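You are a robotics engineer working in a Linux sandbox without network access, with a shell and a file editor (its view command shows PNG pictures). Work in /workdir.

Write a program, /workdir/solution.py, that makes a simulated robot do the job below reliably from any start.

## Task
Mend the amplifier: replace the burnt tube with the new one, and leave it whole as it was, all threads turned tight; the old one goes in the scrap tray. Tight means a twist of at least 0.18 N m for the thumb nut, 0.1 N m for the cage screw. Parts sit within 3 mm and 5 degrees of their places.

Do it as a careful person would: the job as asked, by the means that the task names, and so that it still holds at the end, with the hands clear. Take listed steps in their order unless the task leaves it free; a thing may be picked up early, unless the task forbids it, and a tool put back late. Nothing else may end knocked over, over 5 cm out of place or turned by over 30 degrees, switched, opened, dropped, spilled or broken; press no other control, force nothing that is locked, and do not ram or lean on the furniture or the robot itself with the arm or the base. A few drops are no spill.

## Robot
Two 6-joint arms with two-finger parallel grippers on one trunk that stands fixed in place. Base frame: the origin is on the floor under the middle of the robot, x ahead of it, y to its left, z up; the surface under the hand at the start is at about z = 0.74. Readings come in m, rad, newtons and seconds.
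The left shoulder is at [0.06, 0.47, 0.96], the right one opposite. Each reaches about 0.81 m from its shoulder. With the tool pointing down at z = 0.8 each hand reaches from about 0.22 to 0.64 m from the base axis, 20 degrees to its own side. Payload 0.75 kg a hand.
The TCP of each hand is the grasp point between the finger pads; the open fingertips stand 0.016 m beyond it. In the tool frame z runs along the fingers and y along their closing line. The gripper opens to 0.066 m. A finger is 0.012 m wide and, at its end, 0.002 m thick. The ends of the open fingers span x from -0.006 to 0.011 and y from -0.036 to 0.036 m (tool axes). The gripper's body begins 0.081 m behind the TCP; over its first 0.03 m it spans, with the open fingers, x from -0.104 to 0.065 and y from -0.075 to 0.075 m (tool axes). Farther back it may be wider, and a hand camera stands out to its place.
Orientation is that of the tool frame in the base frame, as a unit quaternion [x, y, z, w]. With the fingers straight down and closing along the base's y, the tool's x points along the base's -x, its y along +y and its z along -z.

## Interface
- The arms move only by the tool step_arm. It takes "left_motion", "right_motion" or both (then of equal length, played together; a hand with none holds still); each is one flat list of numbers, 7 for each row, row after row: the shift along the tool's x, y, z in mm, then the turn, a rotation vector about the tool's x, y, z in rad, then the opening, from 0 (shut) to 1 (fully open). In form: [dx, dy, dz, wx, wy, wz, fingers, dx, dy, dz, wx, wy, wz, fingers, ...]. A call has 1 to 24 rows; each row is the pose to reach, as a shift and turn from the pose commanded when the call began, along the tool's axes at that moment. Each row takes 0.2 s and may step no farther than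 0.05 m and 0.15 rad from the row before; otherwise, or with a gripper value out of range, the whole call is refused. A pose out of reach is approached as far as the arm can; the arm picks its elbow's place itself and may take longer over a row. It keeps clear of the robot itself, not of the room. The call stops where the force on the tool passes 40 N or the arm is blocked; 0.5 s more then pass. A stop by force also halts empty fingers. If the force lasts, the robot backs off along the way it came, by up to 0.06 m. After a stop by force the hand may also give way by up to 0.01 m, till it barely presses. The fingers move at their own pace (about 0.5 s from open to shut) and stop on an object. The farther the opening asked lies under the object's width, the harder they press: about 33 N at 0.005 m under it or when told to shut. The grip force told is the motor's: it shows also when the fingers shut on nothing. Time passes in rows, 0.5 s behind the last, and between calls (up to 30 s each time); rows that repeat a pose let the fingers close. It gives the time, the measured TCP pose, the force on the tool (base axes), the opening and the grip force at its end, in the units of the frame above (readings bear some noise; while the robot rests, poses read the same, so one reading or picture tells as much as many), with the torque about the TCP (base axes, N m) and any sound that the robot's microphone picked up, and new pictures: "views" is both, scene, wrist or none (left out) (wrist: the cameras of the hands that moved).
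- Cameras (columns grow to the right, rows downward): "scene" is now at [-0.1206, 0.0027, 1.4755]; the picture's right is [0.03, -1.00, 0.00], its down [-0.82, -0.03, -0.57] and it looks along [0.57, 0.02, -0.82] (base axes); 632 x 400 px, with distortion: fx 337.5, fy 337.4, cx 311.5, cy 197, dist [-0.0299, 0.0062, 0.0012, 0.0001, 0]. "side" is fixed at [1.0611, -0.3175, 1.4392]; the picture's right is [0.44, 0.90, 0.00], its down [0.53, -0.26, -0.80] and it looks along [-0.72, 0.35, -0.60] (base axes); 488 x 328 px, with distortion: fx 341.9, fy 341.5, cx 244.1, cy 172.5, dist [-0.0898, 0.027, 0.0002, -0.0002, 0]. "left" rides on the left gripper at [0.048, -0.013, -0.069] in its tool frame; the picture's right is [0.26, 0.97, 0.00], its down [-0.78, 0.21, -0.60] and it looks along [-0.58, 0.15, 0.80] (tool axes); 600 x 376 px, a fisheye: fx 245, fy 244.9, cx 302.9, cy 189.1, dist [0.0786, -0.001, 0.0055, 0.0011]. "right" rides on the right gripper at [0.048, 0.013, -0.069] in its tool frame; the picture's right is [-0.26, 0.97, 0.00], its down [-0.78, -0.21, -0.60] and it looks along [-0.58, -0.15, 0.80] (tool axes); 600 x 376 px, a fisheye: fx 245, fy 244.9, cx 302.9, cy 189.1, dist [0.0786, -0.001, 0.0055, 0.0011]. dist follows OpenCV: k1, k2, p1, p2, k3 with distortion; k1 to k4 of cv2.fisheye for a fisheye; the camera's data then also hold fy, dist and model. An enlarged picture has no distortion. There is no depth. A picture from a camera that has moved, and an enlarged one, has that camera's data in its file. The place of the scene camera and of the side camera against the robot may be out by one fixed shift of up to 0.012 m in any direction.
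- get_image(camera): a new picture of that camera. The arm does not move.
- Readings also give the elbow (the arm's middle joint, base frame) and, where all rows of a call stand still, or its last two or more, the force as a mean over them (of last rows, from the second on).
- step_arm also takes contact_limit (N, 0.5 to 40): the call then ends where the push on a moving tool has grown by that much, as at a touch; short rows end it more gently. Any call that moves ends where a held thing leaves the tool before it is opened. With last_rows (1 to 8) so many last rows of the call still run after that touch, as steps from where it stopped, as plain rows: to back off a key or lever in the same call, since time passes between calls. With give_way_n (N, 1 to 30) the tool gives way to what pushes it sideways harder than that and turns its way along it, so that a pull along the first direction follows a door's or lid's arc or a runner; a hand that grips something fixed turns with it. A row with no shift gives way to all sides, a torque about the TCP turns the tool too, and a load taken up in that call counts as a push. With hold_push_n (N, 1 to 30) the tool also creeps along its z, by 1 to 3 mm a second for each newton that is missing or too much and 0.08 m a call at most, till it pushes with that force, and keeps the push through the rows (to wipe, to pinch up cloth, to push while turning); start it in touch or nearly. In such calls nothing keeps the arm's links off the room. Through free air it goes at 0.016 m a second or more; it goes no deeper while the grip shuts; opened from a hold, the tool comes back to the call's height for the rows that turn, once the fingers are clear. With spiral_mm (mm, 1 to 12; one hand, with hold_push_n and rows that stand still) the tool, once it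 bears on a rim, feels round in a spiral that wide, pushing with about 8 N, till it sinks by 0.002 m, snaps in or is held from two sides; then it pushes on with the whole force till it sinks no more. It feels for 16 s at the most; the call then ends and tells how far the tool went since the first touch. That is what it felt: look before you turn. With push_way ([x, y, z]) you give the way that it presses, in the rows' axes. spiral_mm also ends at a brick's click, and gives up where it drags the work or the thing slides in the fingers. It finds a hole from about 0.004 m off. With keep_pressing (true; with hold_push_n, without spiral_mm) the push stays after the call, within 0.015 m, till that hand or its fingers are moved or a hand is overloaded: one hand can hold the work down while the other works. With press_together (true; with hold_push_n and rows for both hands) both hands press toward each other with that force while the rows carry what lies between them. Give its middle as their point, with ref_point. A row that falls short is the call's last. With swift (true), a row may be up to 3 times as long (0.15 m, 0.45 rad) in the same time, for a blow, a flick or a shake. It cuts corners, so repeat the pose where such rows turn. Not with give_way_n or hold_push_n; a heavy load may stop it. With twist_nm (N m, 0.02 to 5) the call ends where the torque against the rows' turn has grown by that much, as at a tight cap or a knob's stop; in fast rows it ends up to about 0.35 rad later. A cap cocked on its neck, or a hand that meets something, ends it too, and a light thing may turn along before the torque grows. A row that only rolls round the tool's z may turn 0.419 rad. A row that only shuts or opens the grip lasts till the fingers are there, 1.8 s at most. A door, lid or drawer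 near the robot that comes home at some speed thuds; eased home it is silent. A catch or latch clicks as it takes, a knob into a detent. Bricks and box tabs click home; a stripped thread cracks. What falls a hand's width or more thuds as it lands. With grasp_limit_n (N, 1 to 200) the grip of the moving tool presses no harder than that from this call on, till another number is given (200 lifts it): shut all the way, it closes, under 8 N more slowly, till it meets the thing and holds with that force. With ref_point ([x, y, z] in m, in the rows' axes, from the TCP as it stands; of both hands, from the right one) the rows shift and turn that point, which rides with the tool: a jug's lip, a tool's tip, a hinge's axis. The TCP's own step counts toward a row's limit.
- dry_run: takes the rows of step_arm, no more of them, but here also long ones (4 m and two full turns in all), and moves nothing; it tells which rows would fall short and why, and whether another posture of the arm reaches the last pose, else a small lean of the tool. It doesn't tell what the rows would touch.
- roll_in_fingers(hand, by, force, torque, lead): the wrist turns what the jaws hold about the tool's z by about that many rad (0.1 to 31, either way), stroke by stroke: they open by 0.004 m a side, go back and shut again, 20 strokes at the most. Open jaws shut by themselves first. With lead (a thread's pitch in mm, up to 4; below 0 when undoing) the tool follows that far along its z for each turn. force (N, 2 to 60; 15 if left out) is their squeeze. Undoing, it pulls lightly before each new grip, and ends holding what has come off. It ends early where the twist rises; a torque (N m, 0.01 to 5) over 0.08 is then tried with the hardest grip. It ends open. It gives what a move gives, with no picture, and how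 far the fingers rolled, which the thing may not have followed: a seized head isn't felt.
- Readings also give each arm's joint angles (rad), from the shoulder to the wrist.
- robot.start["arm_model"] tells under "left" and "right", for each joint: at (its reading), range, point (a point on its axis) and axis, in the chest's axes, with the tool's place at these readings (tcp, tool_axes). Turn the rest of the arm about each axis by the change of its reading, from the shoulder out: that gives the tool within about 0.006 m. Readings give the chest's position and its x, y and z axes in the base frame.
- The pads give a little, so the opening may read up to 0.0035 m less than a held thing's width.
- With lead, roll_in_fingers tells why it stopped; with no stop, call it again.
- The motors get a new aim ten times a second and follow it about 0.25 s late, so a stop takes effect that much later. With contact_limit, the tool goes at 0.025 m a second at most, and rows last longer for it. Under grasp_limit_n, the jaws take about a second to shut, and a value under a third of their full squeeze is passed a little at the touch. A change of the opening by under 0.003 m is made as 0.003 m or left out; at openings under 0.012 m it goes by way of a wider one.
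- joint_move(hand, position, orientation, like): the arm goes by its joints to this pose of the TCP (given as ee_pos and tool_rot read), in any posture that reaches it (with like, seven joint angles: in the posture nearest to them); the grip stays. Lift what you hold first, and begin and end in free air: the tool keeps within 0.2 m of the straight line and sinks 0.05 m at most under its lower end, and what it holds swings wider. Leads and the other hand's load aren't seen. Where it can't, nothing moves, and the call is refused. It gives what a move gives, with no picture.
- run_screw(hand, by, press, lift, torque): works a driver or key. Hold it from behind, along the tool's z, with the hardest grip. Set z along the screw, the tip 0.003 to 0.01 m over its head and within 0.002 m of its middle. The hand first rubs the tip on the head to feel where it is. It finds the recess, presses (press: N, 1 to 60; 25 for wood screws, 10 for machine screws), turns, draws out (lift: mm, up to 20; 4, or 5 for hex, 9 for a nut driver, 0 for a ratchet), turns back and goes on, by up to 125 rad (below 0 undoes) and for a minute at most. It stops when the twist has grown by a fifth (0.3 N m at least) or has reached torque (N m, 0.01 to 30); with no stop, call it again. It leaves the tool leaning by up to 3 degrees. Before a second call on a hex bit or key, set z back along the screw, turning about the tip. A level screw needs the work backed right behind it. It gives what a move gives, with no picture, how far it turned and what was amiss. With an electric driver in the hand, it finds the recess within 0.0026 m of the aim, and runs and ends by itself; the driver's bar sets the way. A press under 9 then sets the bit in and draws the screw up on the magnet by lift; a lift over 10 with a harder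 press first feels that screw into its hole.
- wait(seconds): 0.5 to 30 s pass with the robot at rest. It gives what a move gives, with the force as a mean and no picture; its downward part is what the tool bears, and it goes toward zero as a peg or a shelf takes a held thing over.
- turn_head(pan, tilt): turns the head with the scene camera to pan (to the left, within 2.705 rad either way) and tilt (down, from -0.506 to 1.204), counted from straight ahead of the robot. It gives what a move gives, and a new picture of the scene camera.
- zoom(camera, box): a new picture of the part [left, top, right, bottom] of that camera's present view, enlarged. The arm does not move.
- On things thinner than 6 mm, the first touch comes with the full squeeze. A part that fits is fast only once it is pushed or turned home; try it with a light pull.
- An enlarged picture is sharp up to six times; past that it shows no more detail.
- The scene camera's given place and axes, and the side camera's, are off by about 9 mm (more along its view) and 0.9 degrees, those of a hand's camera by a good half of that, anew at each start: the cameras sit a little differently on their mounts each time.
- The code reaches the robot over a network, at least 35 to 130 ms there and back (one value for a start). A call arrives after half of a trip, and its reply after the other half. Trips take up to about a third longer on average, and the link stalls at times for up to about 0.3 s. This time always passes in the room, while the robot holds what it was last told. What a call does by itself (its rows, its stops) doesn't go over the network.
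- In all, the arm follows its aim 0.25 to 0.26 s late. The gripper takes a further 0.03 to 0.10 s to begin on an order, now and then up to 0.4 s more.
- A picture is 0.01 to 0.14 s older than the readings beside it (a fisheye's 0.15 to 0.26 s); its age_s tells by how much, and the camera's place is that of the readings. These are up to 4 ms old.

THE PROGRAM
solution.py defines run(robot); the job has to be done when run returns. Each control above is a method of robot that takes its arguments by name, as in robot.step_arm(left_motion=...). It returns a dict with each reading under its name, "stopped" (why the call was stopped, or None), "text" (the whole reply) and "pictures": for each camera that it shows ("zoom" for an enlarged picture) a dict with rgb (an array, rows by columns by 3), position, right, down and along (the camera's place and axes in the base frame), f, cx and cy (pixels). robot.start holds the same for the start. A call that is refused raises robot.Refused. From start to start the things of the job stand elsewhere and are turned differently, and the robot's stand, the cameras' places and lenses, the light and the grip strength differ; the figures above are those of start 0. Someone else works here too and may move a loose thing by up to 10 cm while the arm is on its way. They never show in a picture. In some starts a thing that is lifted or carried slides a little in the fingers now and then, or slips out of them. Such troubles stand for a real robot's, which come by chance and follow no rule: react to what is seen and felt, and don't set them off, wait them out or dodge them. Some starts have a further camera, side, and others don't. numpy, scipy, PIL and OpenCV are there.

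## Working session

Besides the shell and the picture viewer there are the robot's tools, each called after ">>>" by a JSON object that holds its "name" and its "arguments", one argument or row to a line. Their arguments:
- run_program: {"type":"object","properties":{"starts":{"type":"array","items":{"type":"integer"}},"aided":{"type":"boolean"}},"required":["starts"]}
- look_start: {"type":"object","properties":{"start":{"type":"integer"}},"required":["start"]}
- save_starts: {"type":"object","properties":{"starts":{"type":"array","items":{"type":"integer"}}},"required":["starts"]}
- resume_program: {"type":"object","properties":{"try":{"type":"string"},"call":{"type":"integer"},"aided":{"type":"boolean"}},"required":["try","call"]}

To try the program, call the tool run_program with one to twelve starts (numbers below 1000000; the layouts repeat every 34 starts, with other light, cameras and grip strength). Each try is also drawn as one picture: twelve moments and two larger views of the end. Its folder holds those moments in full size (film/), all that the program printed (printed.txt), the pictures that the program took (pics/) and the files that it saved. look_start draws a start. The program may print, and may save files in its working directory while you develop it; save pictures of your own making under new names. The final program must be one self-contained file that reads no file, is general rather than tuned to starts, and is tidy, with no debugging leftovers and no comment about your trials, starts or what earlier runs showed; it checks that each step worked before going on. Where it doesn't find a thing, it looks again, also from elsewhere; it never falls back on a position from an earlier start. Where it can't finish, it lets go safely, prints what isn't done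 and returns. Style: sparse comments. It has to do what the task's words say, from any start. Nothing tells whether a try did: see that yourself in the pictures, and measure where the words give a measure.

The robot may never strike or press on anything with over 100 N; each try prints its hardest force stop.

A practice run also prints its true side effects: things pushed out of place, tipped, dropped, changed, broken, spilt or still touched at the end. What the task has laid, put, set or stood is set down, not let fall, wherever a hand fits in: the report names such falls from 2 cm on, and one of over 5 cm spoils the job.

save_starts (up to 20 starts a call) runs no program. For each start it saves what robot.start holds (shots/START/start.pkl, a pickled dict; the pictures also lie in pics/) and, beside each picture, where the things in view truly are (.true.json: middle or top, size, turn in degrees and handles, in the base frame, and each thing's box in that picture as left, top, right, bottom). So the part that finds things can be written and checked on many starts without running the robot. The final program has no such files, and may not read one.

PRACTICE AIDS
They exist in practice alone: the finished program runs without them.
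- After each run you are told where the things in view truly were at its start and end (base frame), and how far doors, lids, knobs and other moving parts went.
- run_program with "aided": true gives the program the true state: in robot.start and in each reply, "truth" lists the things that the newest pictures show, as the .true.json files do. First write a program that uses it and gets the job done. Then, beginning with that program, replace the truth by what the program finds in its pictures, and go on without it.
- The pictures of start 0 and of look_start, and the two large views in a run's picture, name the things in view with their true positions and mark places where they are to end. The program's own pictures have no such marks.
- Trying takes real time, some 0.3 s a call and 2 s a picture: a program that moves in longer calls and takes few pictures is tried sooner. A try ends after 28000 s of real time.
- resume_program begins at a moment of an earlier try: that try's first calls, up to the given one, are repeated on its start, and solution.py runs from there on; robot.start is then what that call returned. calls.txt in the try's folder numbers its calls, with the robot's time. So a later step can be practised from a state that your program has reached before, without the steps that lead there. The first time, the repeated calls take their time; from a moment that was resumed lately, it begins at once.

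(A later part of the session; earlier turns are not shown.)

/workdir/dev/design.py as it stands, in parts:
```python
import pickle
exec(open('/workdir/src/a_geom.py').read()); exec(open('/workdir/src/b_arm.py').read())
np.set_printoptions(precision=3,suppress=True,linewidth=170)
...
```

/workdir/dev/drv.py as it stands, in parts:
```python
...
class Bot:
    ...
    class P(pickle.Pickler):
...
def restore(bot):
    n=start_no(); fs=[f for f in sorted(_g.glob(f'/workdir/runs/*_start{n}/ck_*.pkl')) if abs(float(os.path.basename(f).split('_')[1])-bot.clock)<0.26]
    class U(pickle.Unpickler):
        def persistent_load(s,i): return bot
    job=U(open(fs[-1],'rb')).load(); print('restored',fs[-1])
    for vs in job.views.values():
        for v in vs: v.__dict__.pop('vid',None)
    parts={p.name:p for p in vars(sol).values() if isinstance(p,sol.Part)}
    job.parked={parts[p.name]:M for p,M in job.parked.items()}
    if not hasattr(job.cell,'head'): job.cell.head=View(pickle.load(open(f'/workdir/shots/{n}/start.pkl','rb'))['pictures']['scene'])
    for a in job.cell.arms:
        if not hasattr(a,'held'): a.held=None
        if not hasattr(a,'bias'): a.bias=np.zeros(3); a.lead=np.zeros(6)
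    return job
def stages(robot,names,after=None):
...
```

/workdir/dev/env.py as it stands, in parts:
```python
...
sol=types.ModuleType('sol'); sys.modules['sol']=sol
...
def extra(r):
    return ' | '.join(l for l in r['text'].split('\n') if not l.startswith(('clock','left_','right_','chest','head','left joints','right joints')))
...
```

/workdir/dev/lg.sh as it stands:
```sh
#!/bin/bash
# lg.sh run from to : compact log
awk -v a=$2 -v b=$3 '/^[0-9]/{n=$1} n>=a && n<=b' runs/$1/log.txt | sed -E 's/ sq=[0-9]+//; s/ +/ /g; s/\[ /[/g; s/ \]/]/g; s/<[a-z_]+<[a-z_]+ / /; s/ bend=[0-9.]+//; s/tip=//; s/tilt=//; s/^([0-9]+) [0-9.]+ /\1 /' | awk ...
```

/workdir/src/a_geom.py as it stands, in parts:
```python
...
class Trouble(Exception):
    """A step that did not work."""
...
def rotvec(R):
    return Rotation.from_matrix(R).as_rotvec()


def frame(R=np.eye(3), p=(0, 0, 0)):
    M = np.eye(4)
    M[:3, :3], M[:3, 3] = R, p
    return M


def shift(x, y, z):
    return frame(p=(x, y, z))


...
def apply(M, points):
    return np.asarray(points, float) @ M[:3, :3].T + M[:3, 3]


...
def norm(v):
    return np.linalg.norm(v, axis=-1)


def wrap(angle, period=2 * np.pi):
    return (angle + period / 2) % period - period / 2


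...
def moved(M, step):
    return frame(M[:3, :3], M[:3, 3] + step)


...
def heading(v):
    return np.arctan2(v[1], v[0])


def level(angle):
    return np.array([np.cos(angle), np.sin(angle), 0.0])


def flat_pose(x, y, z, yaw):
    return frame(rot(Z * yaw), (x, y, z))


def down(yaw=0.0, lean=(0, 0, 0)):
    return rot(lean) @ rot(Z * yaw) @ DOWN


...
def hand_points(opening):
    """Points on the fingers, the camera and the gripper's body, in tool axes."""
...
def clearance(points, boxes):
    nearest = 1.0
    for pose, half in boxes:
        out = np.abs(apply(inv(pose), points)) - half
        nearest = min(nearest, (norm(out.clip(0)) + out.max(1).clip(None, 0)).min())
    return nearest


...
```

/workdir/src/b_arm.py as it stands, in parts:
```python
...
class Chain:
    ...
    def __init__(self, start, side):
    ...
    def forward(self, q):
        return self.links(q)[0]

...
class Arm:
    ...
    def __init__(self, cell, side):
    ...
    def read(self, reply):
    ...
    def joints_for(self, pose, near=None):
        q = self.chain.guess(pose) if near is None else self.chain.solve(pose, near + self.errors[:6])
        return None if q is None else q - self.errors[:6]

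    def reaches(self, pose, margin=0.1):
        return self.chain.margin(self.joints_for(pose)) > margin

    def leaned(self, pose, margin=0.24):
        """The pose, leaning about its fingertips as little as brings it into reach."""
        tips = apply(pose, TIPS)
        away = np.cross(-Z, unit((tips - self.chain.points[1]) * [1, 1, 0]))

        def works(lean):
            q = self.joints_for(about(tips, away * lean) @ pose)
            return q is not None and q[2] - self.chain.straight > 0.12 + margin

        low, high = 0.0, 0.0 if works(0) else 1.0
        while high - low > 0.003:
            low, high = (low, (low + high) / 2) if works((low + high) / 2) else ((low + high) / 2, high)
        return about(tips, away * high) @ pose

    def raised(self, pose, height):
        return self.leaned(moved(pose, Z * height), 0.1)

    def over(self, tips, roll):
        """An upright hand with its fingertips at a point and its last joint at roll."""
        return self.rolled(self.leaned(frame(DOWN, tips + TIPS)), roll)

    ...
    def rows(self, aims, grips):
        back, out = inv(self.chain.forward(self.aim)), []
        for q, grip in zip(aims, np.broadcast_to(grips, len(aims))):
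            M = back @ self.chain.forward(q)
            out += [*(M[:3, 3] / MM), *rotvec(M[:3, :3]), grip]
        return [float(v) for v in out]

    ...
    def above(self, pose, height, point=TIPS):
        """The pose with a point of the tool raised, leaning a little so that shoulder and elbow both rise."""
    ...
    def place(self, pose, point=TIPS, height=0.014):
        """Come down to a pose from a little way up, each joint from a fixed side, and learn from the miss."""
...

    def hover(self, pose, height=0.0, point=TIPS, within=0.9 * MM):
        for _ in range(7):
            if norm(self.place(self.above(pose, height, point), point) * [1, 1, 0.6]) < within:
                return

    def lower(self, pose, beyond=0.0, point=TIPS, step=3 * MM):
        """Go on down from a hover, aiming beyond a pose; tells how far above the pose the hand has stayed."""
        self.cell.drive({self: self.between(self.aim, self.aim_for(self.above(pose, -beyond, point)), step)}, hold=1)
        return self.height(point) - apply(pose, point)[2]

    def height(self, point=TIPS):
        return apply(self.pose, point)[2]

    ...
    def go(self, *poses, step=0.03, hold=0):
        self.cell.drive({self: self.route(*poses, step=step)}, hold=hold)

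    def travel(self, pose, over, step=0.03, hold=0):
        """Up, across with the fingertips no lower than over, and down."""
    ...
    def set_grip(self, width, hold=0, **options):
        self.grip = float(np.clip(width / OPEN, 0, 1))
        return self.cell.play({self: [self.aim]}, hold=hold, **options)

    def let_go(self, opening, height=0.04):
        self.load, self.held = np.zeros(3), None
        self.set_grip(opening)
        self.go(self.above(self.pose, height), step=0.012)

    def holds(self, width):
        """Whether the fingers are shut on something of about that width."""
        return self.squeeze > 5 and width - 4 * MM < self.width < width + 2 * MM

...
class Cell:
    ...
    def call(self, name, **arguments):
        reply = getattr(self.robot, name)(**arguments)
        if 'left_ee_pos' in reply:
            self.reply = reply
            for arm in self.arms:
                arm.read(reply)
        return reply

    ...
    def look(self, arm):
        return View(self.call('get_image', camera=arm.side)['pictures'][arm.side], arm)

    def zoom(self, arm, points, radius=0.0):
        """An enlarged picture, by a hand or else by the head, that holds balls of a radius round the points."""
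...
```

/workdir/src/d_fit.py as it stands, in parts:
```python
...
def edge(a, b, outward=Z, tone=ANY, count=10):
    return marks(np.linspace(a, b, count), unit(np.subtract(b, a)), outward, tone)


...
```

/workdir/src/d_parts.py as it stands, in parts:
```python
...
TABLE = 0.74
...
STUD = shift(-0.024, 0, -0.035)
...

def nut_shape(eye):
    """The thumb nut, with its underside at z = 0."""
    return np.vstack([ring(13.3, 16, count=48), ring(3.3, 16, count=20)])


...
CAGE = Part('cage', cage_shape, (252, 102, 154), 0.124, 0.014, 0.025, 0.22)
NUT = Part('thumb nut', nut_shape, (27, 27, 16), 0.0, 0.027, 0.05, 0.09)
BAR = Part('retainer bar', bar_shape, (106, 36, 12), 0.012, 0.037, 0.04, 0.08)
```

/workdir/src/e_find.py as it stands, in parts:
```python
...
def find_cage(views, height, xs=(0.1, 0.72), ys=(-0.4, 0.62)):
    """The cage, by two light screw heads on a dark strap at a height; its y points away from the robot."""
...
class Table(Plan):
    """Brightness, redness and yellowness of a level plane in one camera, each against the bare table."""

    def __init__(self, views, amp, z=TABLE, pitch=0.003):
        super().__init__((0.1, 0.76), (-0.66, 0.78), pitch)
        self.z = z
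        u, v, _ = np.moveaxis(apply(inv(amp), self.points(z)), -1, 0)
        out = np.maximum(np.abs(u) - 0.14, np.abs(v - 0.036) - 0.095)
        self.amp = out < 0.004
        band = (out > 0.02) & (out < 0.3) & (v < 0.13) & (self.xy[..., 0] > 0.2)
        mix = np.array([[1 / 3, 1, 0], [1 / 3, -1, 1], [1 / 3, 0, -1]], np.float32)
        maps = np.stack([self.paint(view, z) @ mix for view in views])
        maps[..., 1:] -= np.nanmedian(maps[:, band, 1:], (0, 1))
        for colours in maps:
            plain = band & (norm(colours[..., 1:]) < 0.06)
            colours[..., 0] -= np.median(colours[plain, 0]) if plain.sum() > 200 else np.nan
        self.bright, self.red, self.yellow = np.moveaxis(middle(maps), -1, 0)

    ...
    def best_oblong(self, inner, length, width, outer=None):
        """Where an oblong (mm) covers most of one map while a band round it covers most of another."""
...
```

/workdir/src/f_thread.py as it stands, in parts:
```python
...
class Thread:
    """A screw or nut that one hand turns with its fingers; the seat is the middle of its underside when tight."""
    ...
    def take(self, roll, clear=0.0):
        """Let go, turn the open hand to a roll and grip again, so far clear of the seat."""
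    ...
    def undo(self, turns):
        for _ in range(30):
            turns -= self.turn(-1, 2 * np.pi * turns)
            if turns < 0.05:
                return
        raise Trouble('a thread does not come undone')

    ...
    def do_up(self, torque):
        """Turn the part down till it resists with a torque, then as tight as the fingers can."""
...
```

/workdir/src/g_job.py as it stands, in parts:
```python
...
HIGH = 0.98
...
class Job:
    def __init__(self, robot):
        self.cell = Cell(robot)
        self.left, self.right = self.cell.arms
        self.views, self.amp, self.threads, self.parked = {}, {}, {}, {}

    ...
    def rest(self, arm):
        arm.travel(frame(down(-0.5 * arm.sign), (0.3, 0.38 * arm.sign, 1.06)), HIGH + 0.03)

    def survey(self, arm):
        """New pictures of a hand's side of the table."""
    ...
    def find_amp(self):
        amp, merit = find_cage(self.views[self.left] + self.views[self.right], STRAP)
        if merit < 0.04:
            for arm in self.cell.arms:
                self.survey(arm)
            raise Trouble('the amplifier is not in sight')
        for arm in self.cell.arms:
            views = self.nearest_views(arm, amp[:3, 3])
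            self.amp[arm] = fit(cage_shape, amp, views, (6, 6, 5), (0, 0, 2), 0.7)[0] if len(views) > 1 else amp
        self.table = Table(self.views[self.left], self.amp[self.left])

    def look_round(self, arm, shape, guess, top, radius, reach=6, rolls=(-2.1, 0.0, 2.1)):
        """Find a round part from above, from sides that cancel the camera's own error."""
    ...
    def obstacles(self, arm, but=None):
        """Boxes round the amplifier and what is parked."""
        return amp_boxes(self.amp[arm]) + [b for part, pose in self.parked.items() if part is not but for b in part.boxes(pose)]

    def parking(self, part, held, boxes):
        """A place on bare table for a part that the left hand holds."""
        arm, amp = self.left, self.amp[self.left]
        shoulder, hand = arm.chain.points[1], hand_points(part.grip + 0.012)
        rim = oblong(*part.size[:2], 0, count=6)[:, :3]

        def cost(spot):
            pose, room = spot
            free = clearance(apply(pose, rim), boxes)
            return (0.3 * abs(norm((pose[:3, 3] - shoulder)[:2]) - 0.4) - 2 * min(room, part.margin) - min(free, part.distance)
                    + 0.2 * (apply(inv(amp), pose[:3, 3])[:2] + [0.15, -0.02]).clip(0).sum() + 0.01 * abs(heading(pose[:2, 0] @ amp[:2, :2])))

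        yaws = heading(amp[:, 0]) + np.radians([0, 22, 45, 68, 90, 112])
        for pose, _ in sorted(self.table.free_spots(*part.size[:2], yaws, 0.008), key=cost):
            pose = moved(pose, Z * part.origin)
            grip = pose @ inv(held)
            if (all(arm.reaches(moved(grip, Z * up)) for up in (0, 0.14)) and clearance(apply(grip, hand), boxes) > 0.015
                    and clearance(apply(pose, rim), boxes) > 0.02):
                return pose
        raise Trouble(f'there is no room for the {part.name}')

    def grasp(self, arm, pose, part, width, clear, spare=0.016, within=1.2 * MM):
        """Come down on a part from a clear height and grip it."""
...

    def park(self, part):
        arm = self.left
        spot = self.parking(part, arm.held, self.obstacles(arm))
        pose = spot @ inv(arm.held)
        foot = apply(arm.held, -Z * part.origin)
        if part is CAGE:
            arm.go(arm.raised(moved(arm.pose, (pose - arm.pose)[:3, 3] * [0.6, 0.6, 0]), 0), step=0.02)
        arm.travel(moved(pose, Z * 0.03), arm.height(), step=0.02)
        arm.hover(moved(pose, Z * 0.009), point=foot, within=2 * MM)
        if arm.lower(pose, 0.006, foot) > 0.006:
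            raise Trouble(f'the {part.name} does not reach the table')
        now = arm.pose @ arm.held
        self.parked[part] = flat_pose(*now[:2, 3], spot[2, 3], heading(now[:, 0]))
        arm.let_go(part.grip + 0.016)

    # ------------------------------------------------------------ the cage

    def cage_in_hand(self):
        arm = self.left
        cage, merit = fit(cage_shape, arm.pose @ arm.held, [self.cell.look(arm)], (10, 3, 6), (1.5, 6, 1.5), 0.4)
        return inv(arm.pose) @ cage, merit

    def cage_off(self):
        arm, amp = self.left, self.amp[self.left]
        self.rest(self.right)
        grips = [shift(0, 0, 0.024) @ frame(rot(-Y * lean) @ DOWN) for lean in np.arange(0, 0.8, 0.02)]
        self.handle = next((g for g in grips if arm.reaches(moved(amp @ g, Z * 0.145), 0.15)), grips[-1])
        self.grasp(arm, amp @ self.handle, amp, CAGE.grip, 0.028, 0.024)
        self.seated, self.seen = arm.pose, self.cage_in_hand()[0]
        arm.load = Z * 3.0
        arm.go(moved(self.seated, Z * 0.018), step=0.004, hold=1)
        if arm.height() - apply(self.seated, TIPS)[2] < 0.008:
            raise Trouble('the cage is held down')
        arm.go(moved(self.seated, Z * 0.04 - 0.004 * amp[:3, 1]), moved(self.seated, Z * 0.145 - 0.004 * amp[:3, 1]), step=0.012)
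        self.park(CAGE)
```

View /workdir/v/a.png

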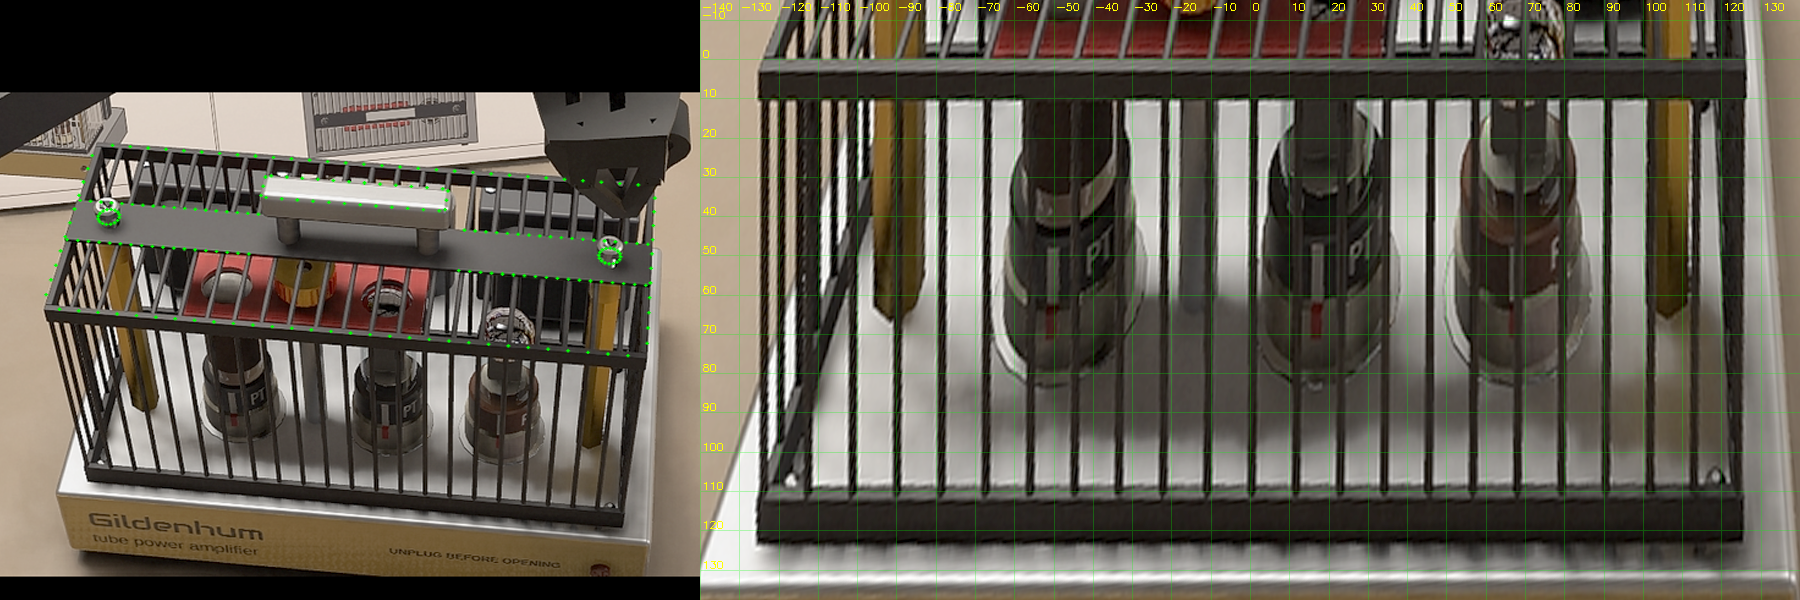

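```bash
cd /workdir; python - <<'E'
s=open('src/d_parts.py').read()
s=s.replace('''def nut_shape''','''def cage_frame_shape(eye):
    """The rims and corners of the cage's front, and its strap."""
    return np.vstack([edge((-122, y, z), (122, y, z), out * Z, DARK, 30) for y, z, out in ((-51, -10, -1), (-51, -124, -1), (-48, -112, 1))]
                     + [edge((s * 125.5, -50, -4), (s * 125.5, -50, -122), s * X, DARK, 24) for s in (1, -1)]
                     + [edge((side * 55, s * 12, 0), (side * 124, s * 12, 0)) for s in (1, -1) for side in (1, -1)])


def cage_front_shape(eye):
    bars = [edge((x + s, -49.5, -16), (x + s, -49.5, -104), s * X, DARK, 7) for x in np.arange(-9, 10) * 11.3 for s in (1, -1)]
    return np.vstack([cage_frame_shape(eye), *bars])


def nut_shape''')
open('src/d_parts.py','w').write(s)

s=open('src/e_find.py').read()
s=s.replace('''    def __init__(self, views, amp, z=TABLE, pitch=0.003):
        super().__init__((0.1, 0.76), (-0.66, 0.78), pitch)''','''    def __init__(self, views, amp, z=TABLE, tint=None):
        super().__init__((0.1, 0.76), (-0.66, 0.78), 0.003)''')
s=s.replace('''        maps[..., 1:] -= np.nanmedian(maps[:, band, 1:], (0, 1))
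''','''        self.tint = np.nanmedian(maps[:, band, 1:], (0, 1)) if tint is None else tint
        maps[..., 1:] -= self.tint
''')
open('src/e_find.py','w').write(s)

s=open('src/g_job.py').read()
s=s.replace('''        self.table = Table(self.views[self.left], self.amp[self.left])
''','''            self.tables[arm] = Table(self.views[arm], self.amp[arm])
''').replace("self.table.free_spots","self.tables[arm].free_spots")
s=s.replace("self.views, self.amp, self.threads, self.parked = {}, {}, {}, {}","self.views, self.amp, self.tables, self.threads, self.grips, self.parked = {}, {}, {}, {}, {}, {}")
a=s.index('    def park(self, part)')
s=s[:a]+'''    def park(self, part):
        arm = self.left
        spot = self.parking(part, arm.held, self.obstacles(arm))
        pose, foot = spot @ inv(arm.held), apply(arm.held, -Z * part.origin)
        if part is CAGE:
            arm.go(arm.raised(moved(arm.pose, (pose - arm.pose)[:3, 3] * [0.6, 0.6, 0]), 0), step=0.02)
        arm.travel(moved(pose, Z * 0.03), max(arm.height() - 0.004, HIGH - 0.03), step=0.02)
        arm.hover(moved(pose, Z * 0.009), point=foot, within=2 * MM)
        if arm.lower(pose, 0.004, foot) > 0.006:
            raise Trouble(f'the {part.name} does not reach the table')
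        now = arm.pose @ arm.held
        self.parked[part] = flat_pose(*now[:2, 3], spot[2, 3], heading(now[:, 0]))
        arm.let_go(part.grip + 0.016)

    def look_about(self, arm, point, height=HIGH - 0.03):
        """Wide pictures all round a spot."""
        arm.set_grip(OPEN)
        views = []
        for roll in np.array([2.1, 0, -2.1]) * (1 if arm.q[5] > 0 else -1):
            if views:
                arm.roll(roll, hold=1)
            else:
                arm.travel(arm.over(np.r_[point[:2], height], roll), HIGH, hold=2)
            views.append(self.cell.look(arm))
        return views

    def table_in(self, arm, views, z):
        return Table(views, self.amp[arm], z, self.tables[arm].tint)

    def spot_part(self, part, views):
        """Where a parked part lies, roughly."""
        last, top = self.parked[part], TABLE + part.size[2] * MM
        if part is CAGE:
            pose, merit = find_cage(views, TABLE + part.origin, (0.1, 0.72), (-0.1, 0.8))
            return pose if merit > 0.04 else None
        table = self.table_in(self.left, views, top)
        colour = np.nan_to_num(table.red - table.yellow if part is BAR else table.yellow - table.red) > 0.2
        colour &= ~table.amp
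        pose, merit = table.best_oblong(colour, *np.multiply(part.size[:2], 0.85), ~colour)
        return moved(pose, Z * (last[2, 3] - top)) if merit > 0.45 else None

    def find_part(self, part):
        arm, last = self.left, self.parked[part]
        views = self.look_about(arm, last[:3, 3], 0.98 if part is CAGE else 0.93)
        pose = self.spot_part(part, views)
        if pose is None:
            self.survey(arm)
            pose = self.spot_part(part, self.views[arm])
        if pose is None:
            raise Trouble(f'the {part.name} is not in sight')
        if norm((pose - last)[:2, 3]) > 0.03:
            views = self.look_about(arm, pose[:3, 3], 0.98 if part is CAGE else 0.93)
        pose, merit = fit(part.shape, pose, views, (7, 7, 0), (0, 0, 5 * (part is not NUT)), 0.6)
        turn = heading(last[:, 0]) - heading(pose[:, 0])
        self.parked[part] = pose @ frame(rot(Z * (turn if part is NUT else turn - wrap(turn, np.pi))))
        if merit < 0.2:
            raise Trouble(f'the {part.name} is not where it seemed to be')
        return self.parked[part]

    def fetch(self, part):
        """Take a parked part up again, with the grip that it came off with."""
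        arm, found = self.left, self.find_part(part)
        boxes, hand = self.obstacles(arm, part), hand_points(part.grip + 0.016)

        def merit(turn):
            pose = found @ frame(rot(Z * turn)) @ self.grips[part]
            return min(clearance(apply(pose, hand), boxes), 0.02) - 0.002 * abs(turn) - (not all(arm.reaches(moved(pose, Z * up)) for up in (0, 0.1)))

        found = found @ frame(rot(Z * max(np.arange(-np.pi, np.pi, np.pi / 8 if part is NUT else np.pi), key=merit)))
        self.grasp(arm, found @ self.grips[part], found, part.grip, 0.026 if part is CAGE else 0.018)
        del self.parked[part]

    def put_over_stud(self, goal, entry):
        """Bring a held part down over the stud, trying round about while it rests on the stud's tip."""
        arm = self.left
        pose, point = goal @ inv(arm.held), arm.held[:3, 3]
        arm.travel(moved(pose, Z * (entry + 0.02)), HIGH - 0.02, step=0.02)
        for k in range(19):
            aim = moved(pose, level(2.4 * k) * 0.9 * MM * np.sqrt(k))
            arm.hover(moved(aim, Z * (entry + 0.005)), point=point, within=1.0 * MM, upright=0.25)
            if arm.lower(aim, 0.002, point) < entry - 0.0045:
                return
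            arm.go(moved(arm.pose, Z * 0.01), step=0.005)
        raise Trouble('a part does not go over the stud')

    def pull_off_stud(self, part, pose, entry):
        """Lift a part straight off the stud; tells whether it came."""
        arm = self.left
        arm.held, start = inv(arm.pose) @ pose, arm.pose
        arm.held[1, 3] = 0
        self.grips[part] = shift(*-inv(arm.held)[:2, 3], 0) @ inv(arm.held)
        arm.go(moved(start, Z * 0.016), step=0.004, hold=1)
        if (arm.pose - start)[2, 3] < 0.007 or not arm.holds(part.grip):
            return False
        arm.go(moved(start, Z * (entry + 0.015)), step=0.008)
        return True

    # ------------------------------------------------------------ the cage

    def cage_picture(self, cage):
        return self.cell.zoom(None, apply(cage, [(x, y, z) for x in (-0.126, 0.126) for y, z in ((-0.051, -0.124), (0.02, 0))]), 0.025)

    def see_cage(self):
        """Correct the held cage's place in the fingers by the head camera."""
        arm = self.left
        cage = self.head_error @ arm.pose @ arm.held
        views = [self.cage_picture(cage)]
        cage = fit(cage_frame_shape, cage, views, (14, 0, 10), (0, 6, 0), 0.7)[0]
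        cage, merit = fit(cage_front_shape, cage, views, (2, 0, 2), (0.6, 1, 1), 0.4)
        if merit > 0.6 * self.cage_merit:
            arm.held = inv(arm.pose) @ inv(self.head_error) @ cage

    def cage_off(self):
        arm, amp = self.left, self.amp[self.left]
        self.rest(self.right)
        views = [self.cage_picture(amp)]
        cage = fit(cage_frame_shape, amp, views, (25, 25, 0), (0, 0, 2), 0.7)[0]
        cage, self.cage_merit = fit(cage_front_shape, cage, views, (2.5, 6, 6), (1, 1, 1), 0.4)
        self.head_error = cage @ inv(amp)
        grips = [shift(0, 0, 0.024) @ frame(rot(-Y * lean) @ DOWN) for lean in np.arange(0, 0.8, 0.02)]
        self.grips[CAGE] = next((g for g in grips if arm.reaches(moved(amp @ g, Z * 0.145), 0.15)), grips[-1])
        self.grasp(arm, amp @ self.grips[CAGE], amp, CAGE.grip, 0.026, 0.024, 2 * MM)
        seated, arm.load = arm.pose, Z * 3.0
        arm.go(moved(seated, Z * 0.018), step=0.004, hold=1)
        if (arm.pose - seated)[2, 3] < 0.008:
            raise Trouble('the cage is held down')
        arm.go(*[moved(seated, Z * up - 0.004 * amp[:3, 1]) for up in (0.04, 0.145)], step=0.012)
        self.park(CAGE)

    def cage_on(self):
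        arm, amp = self.left, self.amp[self.left]
        self.fetch(CAGE)
        arm.load = Z * 3.0
        goal = lambda up, front=0.0: moved(amp @ inv(arm.held), Z * up - front * amp[:3, 1])
        top = goal(0.145, 0.005)
        arm.go(arm.raised(arm.pose, (top - arm.pose)[2, 3]), step=0.02)
        arm.go(arm.raised(moved(top, (arm.pose - top)[:3, 3] * [0.4, 0.4, 0]), 0), top, step=0.02, hold=2)
        self.see_cage()
        arm.bias = np.zeros(3)
        arm.go(goal(0.145, 0.005), goal(0.035, 0.004), step=0.012, hold=2)
        self.see_cage()
        for _ in range(4):
            arm.hover(goal(0.018), point=arm.held[:3, 3], within=0.9 * MM, upright=0.25)
            self.see_cage()
            ends = [(x, y, z) for x in (-0.11, 0.11) for y, z in ((0, 0), (0, -0.06))]
            if norm((apply(arm.pose @ arm.held, ends) - apply(amp, ends))[:, :2]).max() < 1.2 * MM:
                break
        if arm.lower(goal(0), 0.004, arm.held[:3, 3]) > 0.003:
            raise Trouble('the cage does not go down on its pins')
        arm.let_go(CAGE.grip + 0.02)

    # ------------------------------------------------------------ the nut and the bar

    def nut_thread(self, rise):
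        return Thread(self.left, (self.deck @ STUD)[:3, 3], NUT.grip, 0.016, rise)

    def nut_off(self):
        arm, amp = self.left, self.amp[self.left]
        arm.set_grip(0.045)
        nut = self.look_round(arm, nut_shape, amp @ STUD, 16, 0.016)
        if nut is None:
            raise Trouble('the thumb nut is not in sight')
        self.deck = nut @ inv(STUD)
        thread = self.nut_thread(0.0)
        arm.set_grip(thread.opening)
        arm.hover(thread.pose(arm.q[5], 0.02), within=1.5 * MM)
        thread.undo(TURNS + 0.3)
        for _ in range(4):
            thread.take(0.0)
            if self.pull_off_stud(NUT, flat_pose(*thread.seat + Z * thread.rise, heading(-arm.pose[:, 0])), 0.008):
                self.nut_yaw = heading(-arm.pose[:, 0])
                return self.park(NUT)
            thread.undo(1)
        raise Trouble('the thumb nut does not come off')

    def nut_on(self):
        self.fetch(NUT)
        thread = self.nut_thread(TURNS * PITCH)
        self.put_over_stud(flat_pose(*thread.seat + Z * thread.rise, self.nut_yaw), 0.008)
        thread.do_up(0.2)
        self.left.let_go(thread.opening)

    def bar_off(self):
        arm, bar = self.left, self.deck @ STUD
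        grips = [shift(0, 0, -0.009) @ frame(rot(-Y * lean) @ DOWN) @ shift(-2 * MM, 0, -TIP) for lean in np.arange(0, 0.6, 0.02)]
        grip = next((g for g in grips if arm.reaches(moved(bar @ g, Z * 0.045), 0.2)), grips[-1])
        self.grasp(arm, bar @ grip, bar, BAR.grip, 0.014, 0.012)
        if not self.pull_off_stud(BAR, bar, 0.026):
            raise Trouble('the retainer bar does not come off')
        self.park(BAR)

    def bar_on(self):
        self.fetch(BAR)
        self.put_over_stud(self.deck @ STUD, 0.026)
        self.left.let_go(BAR.grip + 0.012)
'''
open('src/g_job.py','w').write(s)
s=open('src/b_arm.py').read()
s=s.replace('''    def hover(self, pose, height=0.0, point=TIPS, within=0.9 * MM):
        for _ in range(7):
            if norm(self.place(self.above(pose, height, point), point) * [1, 1, 0.6]) < within:''','''    def hover(self, pose, height=0.0, point=TIPS, within=0.9 * MM, upright=0.6):
        """Place the hand till the miss is small; upright is the weight of a miss in height."""
        for _ in range(7):
            if norm(self.place(self.above(pose, height, point), point) * [1, 1, upright]) < within:''')
open('src/b_arm.py','w').write(s)
s=open('dev/drv.py').read()
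s=s.replace("    if not hasattr(job.cell,'head')","""    job.grips={parts[p.name]:M for p,M in getattr(job,'grips',{}).items()}
    if not hasattr(job,'tables'): job.tables={a:sol.Table(job.views[a],job.amp[a]) for a in job.cell.arms}
    if not hasattr(job.cell,'head')""")
open('dev/drv.py','w').write(s)
E
cat > solution.py <<'E'
exec(open('/workdir/dev/drv.py').read())
def run(robot): stages(robot,['cage_off','nut_off','bar_off','bar_on','nut_on','cage_on'])
E
```

```text
(no output)
```

>>> {"name": "resume_program", "arguments": {
  "try": "033_start68",
  "call": 145
}}

```text
start 68: the program ran to its end; ended at 322 s after 14 calls; force stops 0; side effects: pa cage is still touched; picture: runs/040_start68/film.png
truly, at the start (base frame, m): tube retainer bar middle [0.409, 0.134, 0.879], turned -90.0 degrees; tube cage middle [0.409, 0.11, 0.873], turned -90.0 degrees; rectifier tube middle [0.409, 0.044, 0.838], turned -90.0 degrees; tube middle [0.409, 0.098, 0.842], turned -90.0 degrees; tube middle [0.317, -0.064, 0.755], turned 11.0 degrees; thumb nut middle [0.409, 0.134, 0.893], turned -90.0 degrees; cage screw middle [0.409, 0.218, 0.916], turned -90.0 degrees; cage screw middle [0.409, 0.002, 0.916], turned -90.0 degrees; burnt tube middle [0.409, 0.17, 0.842], turned -90.0 degrees; scrap top [0.47, -0.274, 0.744], turned -108.0 degrees; tube power amplifier middle [0.445, 0.11, 0.829], turned -90.0 degrees; cross screwdriver middle [0.497, -0.129, 0.755], turned -6.0 degrees; scrap tray middle [0.47, -0.274, 0.756], turned -108.0 degrees; leaflet middle [0.702, 0.244, 0.873], turned -76.0 degrees
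truly, at the end (base frame, m): tube retainer bar middle [0.409, 0.134, 0.879], turned -90.0 degrees; tube cage middle [0.434, 0.495, 0.817], turned 0.0 degrees; rectifier tube middle [0.409, 0.044, 0.838], turned -90.0 degrees; tube middle [0.409, 0.098, 0.842], turned -90.0 degrees; tube middle [0.317, -0.064, 0.755], turned 11.0 degrees; thumb nut middle [0.409, 0.134, 0.893], turned -90.0 degrees; cage screw middle [0.325, 0.494, 0.86], turned 133.0 degrees; cage screw middle [0.541, 0.495, 0.86], turned 118.0 degrees; burnt tube middle [0.409, 0.17, 0.842], turned -90.0 degrees; scrap top [0.47, -0.274, 0.744], turned -108.0 degrees; leaflet middle [0.702, 0.244, 0.873], turned -76.0 degrees; scrap tray middle [0.47, -0.274, 0.756], turned -108.0 degrees; tube power amplifier middle [0.445, 0.11, 0.829], turned -90.0 degrees; medium diffuser block middle [0.58, -0.535, 0.778], turned 95.0 degrees; cross screwdriver middle [0.497, -0.129, 0.755], turned -6.0 degrees
restored /workdir/runs/033_start68/ck_290.1_undo_right_screw.pkl
FAILED Trouble('the cage does not reach the table') t=321 n=14 ['cage_off:279', 'park:161']
```

```bash
cd /workdir; dev/lg.sh 040_start68 0 30 | cut -c1-160
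```

```text
# ===== cage_off
1 r go n=1 [300.5 -379.9 1042.7] [-0.2 -0.3] q6=-0.101 w=66.1 F=[12. 3. 5.8] 
2 zoom zoom 
# fit0 cage_frame_shape v=1 at [421.3 106.4 920.4] moved [13.5 -3.8 0.] [0. 0. -0.2] merit 0.71
# fit1 cage_front_shape v=1 at [421.8 106.2 919.6] moved [0.5 -0.3 -0.8] [0.2 -0.1 0.3] merit 0.72
3 l set_grip n=1 [408.5 2.1 959.1] [3.8 -5.1] q6=2.587 w=38.0 F=[-3.5 3.8 -7.2] 
4 l go n=24 [407.1 90.2 975.5] [1.7 -1.8] q6=-0.148 w=38.0 F=[16.9 -19.2 4.] 
5 l go n=6 [406.6 111.1 962.3] [1. -0.8] q6=-0.749 w=38.0 F=[15.1 -16.8 2.9] 
6 l place n=6 [406.6 110.4 955.3] [1. -1.] q6=-0.749 w=38.0 F=[0.8 -1.8 5.2]  miss [1.2 -0.2 -1.2] bias [0.7 -0.1 -0.7]
7 l lower n=6 [408.1 108.8 928.2] [0.3 -0.2] q6=-0.750 w=38.0 F=[0.9 -2.8 5.4] 
8 l set_grip n=1 [407.9 109. 927.8] [0.2 -0.2] q6=-0.753 w=13.7 F=[-7.4 4.6 2.5] 
9 l go<cage_off n=6 [408.3 108.9 943.9] [-0.2 0.] q6=-0.756 w=13.7 F=[-0.9 -0.9 -12.1] 
10 l go<cage_off n=12 [402.8 110. 1076.8] [0.5 -0.3] q6=-0.747 w=13.7 F=[-17.5 20.1 -18.4] 
11 l go n=13 [421.4 339.6 1075.6] [0.2 -0.4] q6=-1.215 w=13.7 F=[18.2 -8.6 2.6] 
12 l go n=22 [432.5 495.6 903.9] [0.1 0.5] q6=-0.040 w=13.7 F=[1. 0.1 2.7] 
13 l place n=6 [431.5 494.6 881.4] [0.4 0.2] q6=-0.049 w=13.7 F=[-2. -1.1 0.1]  miss [-0.5 0.3 -1.] bias [-0.2 0.1 -0.5]
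14 l lower n=6 [433.4 494.9 878.] [1.3 0.3] q6=-0.045 w=13.7 F=[0.7 0.2 21.5] 
```

```bash
cd /workdir; python - <<'E'
s=open('src/g_job.py').read()
s=s.replace('''        arm.travel(moved(pose, Z * 0.03), max(arm.height() - 0.004, HIGH - 0.03), step=0.02)
        arm.hover(moved(pose, Z * 0.009), point=foot, within=2 * MM)
        if arm.lower(pose, 0.004, foot) > 0.006:''','''        arm.travel(moved(pose, Z * 0.035), max(arm.height() - 0.004, HIGH - 0.03), step=0.02)
        arm.hover(moved(pose, Z * 0.018), point=foot, within=2 * MM)
        if arm.lower(pose, 0.004, foot) > 0.016:''')
s=s.replace('''    def put_over_stud(self, goal, entry):
        """Bring a held part down over the stud, trying round about while it rests on the stud's tip."""
        arm = self.left
        pose, point = goal @ inv(arm.held), arm.held[:3, 3]
        arm.travel(moved(pose, Z * (entry + 0.02)), HIGH - 0.02, step=0.02)
        for k in range(19):
            aim = moved(pose, level(2.4 * k) * 0.9 * MM * np.sqrt(k))
''','''    def in_hand(self, part, guess, shifts, turns):
        """How the left camera sees the part that its hand holds."""
        arm = self.left
        view = self.cell.zoom(arm, (arm.pose @ guess)[:3, 3], 0.032 if part is NUT else 0.06)
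        pose, merit = fit(part.shape, arm.pose @ guess, [view], shifts, turns, 0.3)
        return inv(arm.pose) @ pose, merit

    def put_over_stud(self, part, goal, entry):
        """Fetch a part and bring it down over the stud, trying round about while it rests on the stud's tip."""
        arm = self.left
        self.fetch(part)
        held, (first, clear) = arm.held, self.in_hand(part, arm.held, (2, 2, 2), (0, 0, 0))
        arm.travel(moved(goal @ inv(held), Z * (entry + 0.025)), HIGH - 0.02, step=0.02, hold=1)
        for k in range(19):
            seen, merit = self.in_hand(part, arm.held @ inv(held) @ first, (5, 0, 9), (0, 8, 0))
            if merit > 0.6 * clear and norm(gap(first, seen) * [1, 1, 1, 0.02, 0.02, 0.02]) > 1.8 * MM:
                arm.held = held @ inv(first) @ seen
            aim, point = moved(goal @ inv(arm.held), level(2.4 * k) * 0.9 * MM * np.sqrt(k)), arm.held[:3, 3]
''')
s=s.replace('''        self.fetch(NUT)
        thread = self.nut_thread(TURNS * PITCH)
        self.put_over_stud(flat_pose''','''        thread = self.nut_thread(TURNS * PITCH)
        self.put_over_stud(NUT, flat_pose''')
s=s.replace('''        self.fetch(BAR)
        self.put_over_stud(self.deck''','''        self.put_over_stud(BAR, self.deck''')
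s=s.replace("grips = [shift(0, 0, -0.009) @","grips = [shift(0, 0, -0.010) @")
open('src/g_job.py','w').write(s)
E
```

```text
(no output)
```

>>> {"name": "resume_program", "arguments": {
  "try": "033_start68",
  "call": 145
}}

```text
start 68: the program ran to its end; ended at 477 s after 85 calls; force stops 0; side effects: pa bar is still touched; picture: runs/041_start68/film.png
truly, at the start (base frame, m): tube retainer bar middle [0.409, 0.134, 0.879], turned -90.0 degrees; tube cage middle [0.409, 0.11, 0.873], turned -90.0 degrees; rectifier tube middle [0.409, 0.044, 0.838], turned -90.0 degrees; tube middle [0.409, 0.098, 0.842], turned -90.0 degrees; tube middle [0.317, -0.064, 0.755], turned 11.0 degrees; thumb nut middle [0.409, 0.134, 0.893], turned -90.0 degrees; cage screw middle [0.409, 0.218, 0.916], turned -90.0 degrees; cage screw middle [0.409, 0.002, 0.916], turned -90.0 degrees; burnt tube middle [0.409, 0.17, 0.842], turned -90.0 degrees; scrap top [0.47, -0.274, 0.744], turned -108.0 degrees; tube power amplifier middle [0.445, 0.11, 0.829], turned -90.0 degrees; cross screwdriver middle [0.497, -0.129, 0.755], turned -6.0 degrees; scrap tray middle [0.47, -0.274, 0.756], turned -108.0 degrees; leaflet middle [0.702, 0.244, 0.873], turned -76.0 degrees
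truly, at the end (base frame, m): tube retainer bar middle [0.25, 0.123, 0.75], turned -90.0 degrees; tube cage middle [0.434, 0.495, 0.817], turned 0.0 degrees; rectifier tube middle [0.409, 0.044, 0.838], turned -90.0 degrees; tube middle [0.409, 0.098, 0.842], turned -90.0 degrees; tube middle [0.317, -0.064, 0.755], turned 11.0 degrees; thumb nut middle [0.445, 0.36, 0.748], turned -33.0 degrees; cage screw middle [0.325, 0.495, 0.86], turned 133.0 degrees; cage screw middle [0.541, 0.496, 0.86], turned 118.0 degrees; burnt tube middle [0.409, 0.17, 0.842], turned -90.0 degrees; scrap top [0.47, -0.274, 0.744], turned -108.0 degrees; tube power amplifier middle [0.445, 0.11, 0.829], turned -90.0 degrees; cross screwdriver middle [0.497, -0.129, 0.755], turned -6.0 degrees; scrap tray middle [0.47, -0.274, 0.756], turned -108.0 degrees; medium diffuser block middle [0.58, -0.535, 0.778], turned 95.0 degrees
restored /workdir/runs/033_start68/ck_290.1_undo_right_screw.pkl
cage_off ok t=334 n=21 real=34
nut_off ok t=455 n=75 real=127
FAILED Trouble('out of reach') t=476 n=85 ['bar_off:351', 'park:160', 'lower:229', 'drive:332']
```

```bash
cd /workdir; dev/lg.sh 041_start68 21 90 | cut -c1-130 | sed -E 's/ F=\[[^]]*\]//; s/ bias.*//' | awk 'NR<16 || NR>50'; tail -1 runs/041_start68/log.txt | cut -c150-
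```

```text
21 wait 
# ===== nut_off
22 l set_grip<nut_off n=1 [430.3 495.6 912.2] [0.6 0.] q6=-0.055 w=44.8 
23 l go n=24 [407.8 151.4 981.5] [0.1 -0.2] q6=-1.991 w=44.8 
24 l go n=5 [406.8 133.8 924.9] [-0.2 -0.] q6=-2.101 w=44.8 
25 zoom zoom 
26 l roll n=7 [406.7 133.9 922.4] [-0.1 -0.] q6=-0.003 w=44.8 
27 zoom zoom 
28 l roll n=7 [406.5 134.2 921.7] [-0.2 0.2] q6=2.097 w=44.8 
29 zoom zoom 
# fit2 nut_shape v=1 at [407.3 132.6 885.4] moved [-0.3 -1.6 0.] [0. 0. 0.] merit 0.74
# fit3 nut_shape v=1 at [408.5 133.9 885.4] moved [0.8 -0.2 0.] [0. 0. 0.] merit 0.69
# fit4 nut_shape v=1 at [406.8 134.2 885.4] moved [-0.9 0. 0.] [0. 0. 0.] merit 0.80
# fit5 nut_shape v=1 at [407.9 133. 887.] moved [0.4 -0.6 0.] [0. 0. 0.] merit 0.80
63 l set_grip n=1 [405.8 134.9 892.1] [0.1 -0.] q6=-2.899 w=25.5 
64 l roll n=12 [408.8 135.6 892.2] [0.5 -0.1] q6=1.962 w=25.5 
65 l set_grip n=1 [408.7 135.7 892.3] [0.4 -0.2] q6=1.972 w=35.3 
66 l place n=11 [407.5 132.2 892.9] [0.2 -0.] q6=0.005 w=35.3  miss [0.6 0.7 -0.1]
67 l set_grip n=1 [408.6 133.5 892.7] [0.2 0.] q6=0.002 w=25.5 
68 l go n=5 [408.5 133.1 904.5] [-0.1 0.2] q6=0.001 w=25.5 
69 l go n=2 [408.9 133.2 911.6] [-0.2 0.3] q6=0.002 w=25.5 
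70 l go n=23 [443.5 359.6 775.5] [-0.1 -0.2] q6=-1.281 w=25.5 
71 l place n=6 [444.2 359.3 758.1] [0.1 -0.2] q6=-1.279 w=25.5  miss [0.8 -0. -0.5]
72 l lower n=9 [444.4 359.2 741.5] [0.2 -0.3] q6=-1.279 w=25.5 
73 l set_grip n=1 [444.3 359.1 741.7] [0.2 -0.3] q6=-1.279 w=43.3 
74 l go n=4 [444.1 359.3 779.9] [-3.1 0.7] q6=-1.274 w=43.3 
75 wait 
# ===== bar_off
76 l set_grip n=1 [444.6 359.1 780.9] [-3.1 0.7] q6=-1.274 w=49.4 
77 l go n=18 [407.9 131.6 907.8] [0.3 -0.2] q6=-0.777 w=49.4 
78 l place n=6 [407.1 130.6 892.] [0.1 -0.] q6=-0.779 w=49.4  miss [0.5 1. -1.]
79 l lower n=4 [407.1 131.9 877.] [0. 0.1] q6=-0.779 w=49.4 
80 l set_grip n=1 [407.5 132.1 876.8] [-0. -0.1] q6=-0.783 w=36.9 
81 l go n=5 [407.4 132.4 888.7] [-0.5 0.4] q6=-0.784 w=36.9 
82 l go n=4 [408.1 131.8 914.3] [-0.5 0.5] q6=-0.780 w=36.9 
83 l go n=19 [249.3 118.7 777.8] [-0.1 -0.1] q6=-0.483 w=36.9 
84 l place n=6 [250.4 118.2 760.] [-0.1 -0.2] q6=-0.485 w=36.9  miss [-0.4 0.4 -0.3]
85 l lower n=9 [249.5 120.2 747.3] [-0.2 0.] q6=-0.485 w=36.9 left hand out of reach, approached as far as the ar
, approached as far as the arm can: row 6 (row 6: the arm would meet the robot's body; short by 0.004 m and 0.0 rad)
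```

```bash
cd /workdir; cat > solution.py <<'E'
exec(open('/workdir/dev/drv.py').read())
import re
def probe(job):
    arm=job.right; hand=hand_points(0.05)
    for x,y,yaw,lean in [(x,y,yaw,0) for y in (-0.05,) for x in (0.2,0.22,0.24,0.26,0.28) for yaw in (0,1.57,3.14)]+[(0.22,-0.2,0,0),(0.22,-0.2,1.57,0),(0.24,-0.3,1.57,0),(0.26,-0.3,3.14,0),(0.28,-0.46,3.14,0),(0.28,-0.46,1.57,0),(0.3,-0.05,0,-0.5),(0.33,-0.05,3.14,-0.5)]:
        zs=np.r_[0.98,np.arange(0.85,0.735,-0.005)]; back=inv(arm.chain.forward(arm.aim)); rows=[]; P=[frame(down(yaw,(0,lean,0)),(x,y,z)) for z in zs]
        for M in P: D=back@M; rows+=[*(D[:3,3]/MM),*rotvec(D[:3,:3]),0.75]
        try: t=extra(job.cell.robot.dry_run(right_motion=[float(v) for v in rows]))
        except Exception as e: print(x,y,yaw,'refused',str(e)[:80]); continue
        m=re.search(r'row (\d+)',t)
        if m and int(m[1])>1:
            p=apply(P[int(m[1])-1],hand); b=p[(hand[:,2]<-0.05)]
            print(x,y,yaw,lean,'z',zs[int(m[1])-1].round(3),'body x',b[:,0].min().round(3),'z',b[:,2].min().round(3),'body' in t)
        else: print(x,y,yaw,lean,t[:100])
def run(robot): stages(robot,[probe])
E
```

```text
(no output)
```

>>> {"name": "resume_program", "arguments": {
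  "try": "041_start68",
  "call": 166
}}

```text
start 68: the program ran to its end; ended at 337 s after 24 calls; force stops 0; side effects: none; picture: runs/042_start68/film.png
truly, at the start (base frame, m): tube retainer bar middle [0.409, 0.134, 0.879], turned -90.0 degrees; tube cage middle [0.409, 0.11, 0.873], turned -90.0 degrees; rectifier tube middle [0.409, 0.044, 0.838], turned -90.0 degrees; tube middle [0.409, 0.098, 0.842], turned -90.0 degrees; tube middle [0.317, -0.064, 0.755], turned 11.0 degrees; thumb nut middle [0.409, 0.134, 0.893], turned -90.0 degrees; cage screw middle [0.409, 0.218, 0.916], turned -90.0 degrees; cage screw middle [0.409, 0.002, 0.916], turned -90.0 degrees; burnt tube middle [0.409, 0.17, 0.842], turned -90.0 degrees; scrap top [0.47, -0.274, 0.744], turned -108.0 degrees; tube power amplifier middle [0.445, 0.11, 0.829], turned -90.0 degrees; cross screwdriver middle [0.497, -0.129, 0.755], turned -6.0 degrees; scrap tray middle [0.47, -0.274, 0.756], turned -108.0 degrees; leaflet middle [0.702, 0.244, 0.873], turned -76.0 degrees
truly, at the end (base frame, m): tube retainer bar middle [0.409, 0.134, 0.879], turned -90.0 degrees; tube cage middle [0.434, 0.495, 0.817], turned 0.0 degrees; rectifier tube middle [0.409, 0.044, 0.838], turned -90.0 degrees; tube middle [0.409, 0.098, 0.842], turned -90.0 degrees; tube middle [0.317, -0.064, 0.755], turned 11.0 degrees; thumb nut middle [0.409, 0.134, 0.893], turned -90.0 degrees; cage screw middle [0.325, 0.495, 0.86], turned 133.0 degrees; cage screw middle [0.541, 0.496, 0.86], turned 118.0 degrees; burnt tube middle [0.409, 0.17, 0.842], turned -90.0 degrees; scrap top [0.47, -0.274, 0.744], turned -108.0 degrees; scrap tray middle [0.47, -0.274, 0.756], turned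 -108.0 degrees; leaflet middle [0.702, 0.244, 0.873], turned -76.0 degrees; tube power amplifier middle [0.445, 0.11, 0.829], turned -90.0 degrees; medium diffuser block middle [0.58, -0.535, 0.778], turned 95.0 degrees; cross screwdriver middle [0.497, -0.129, 0.755], turned -6.0 degrees
restored /workdir/runs/041_start68/ck_334.0_cage_off.pkl
0.2 -0.05 0 0 z 0.79 body x 0.135 z 0.847 True
0.2 -0.05 1.57 0 z 0.85 body x 0.125 z 0.907 True
0.2 -0.05 3.14 0 z 0.79 body x 0.096 z 0.847 True
0.22 -0.05 0 0 z 0.76 body x 0.155 z 0.817 True
0.22 -0.05 1.57 0 z 0.83 body x 0.145 z 0.887 True
0.22 -0.05 3.14 0 every row is in reach
0.24 -0.05 0 0 z 0.75 body x 0.175 z 0.807 True
0.24 -0.05 1.57 0 z 0.76 body x 0.165 z 0.817 True
0.24 -0.05 3.14 0 every row is in reach
0.26 -0.05 0 0 every row is in reach
0.26 -0.05 1.57 0 every row is in reach
0.26 -0.05 3.14 0 every row is in reach
0.28 -0.05 0 0 every row is in reach
0.28 -0.05 1.57 0 every row is in reach
0.28 -0.05 3.14 0 every row is in reach
0.22 -0.2 0 0 z 0.76 body x 0.155 z 0.817 True
0.22 -0.2 1.57 0 z 0.83 body x 0.145 z 0.887 True
0.24 -0.3 1.57 0 z 0.76 body x 0.165 z 0.817 True
0.26 -0.3 3.14 0 every row is in reach
0.28 -0.46 3.14 0 z 0.85 body x 0.176 z 0.907 False
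0.28 -0.46 1.57 0 every row is in reach
0.3 -0.05 0 -0.5 every row is in reach
0.33 -0.05 3.14 -0.5 z 0.785 body x 0.185 z 0.806 True
probe ok t=336 n=24 real=4
```

```bash
cd /workdir; python - <<'E'
s=open('src/b_arm.py').read()
s=s.replace('''    def leaned(self, pose''','''    def allowed(self, pose):
        """Whether the robot lets the hand down to a pose, or would meet itself there."""
        high, low = (self.joints_for(M) for M in (self.raised(pose, 0.15), moved(pose, (-0.004, 0, -0.008))))
        if high is None or low is None:
            return False
        path = [*np.linspace(self.aim, high, 9)[1:], *np.linspace(high, low, 4)[1:]]
        return 'would meet' not in self.cell.call('dry_run', **{f'{self.side}_motion': self.rows(path, 0.8)})['text']

    def leaned(self, pose''')
open('src/b_arm.py','w').write(s)
s=open('src/g_job.py').read()
s=s.replace('''                    and clearance(apply(pose, rim), boxes) > 0.02):''','''                    and clearance(apply(pose, rim), boxes) > 0.02 and arm.allowed(moved(grip, -X * 0.01))):''')
open('src/g_job.py','w').write(s)
E
cat > solution.py <<'E'
exec(open('/workdir/dev/drv.py').read())
def run(robot): stages(robot,['bar_off','bar_on','nut_on','cage_on'])
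E
```

```text
(no output)
```

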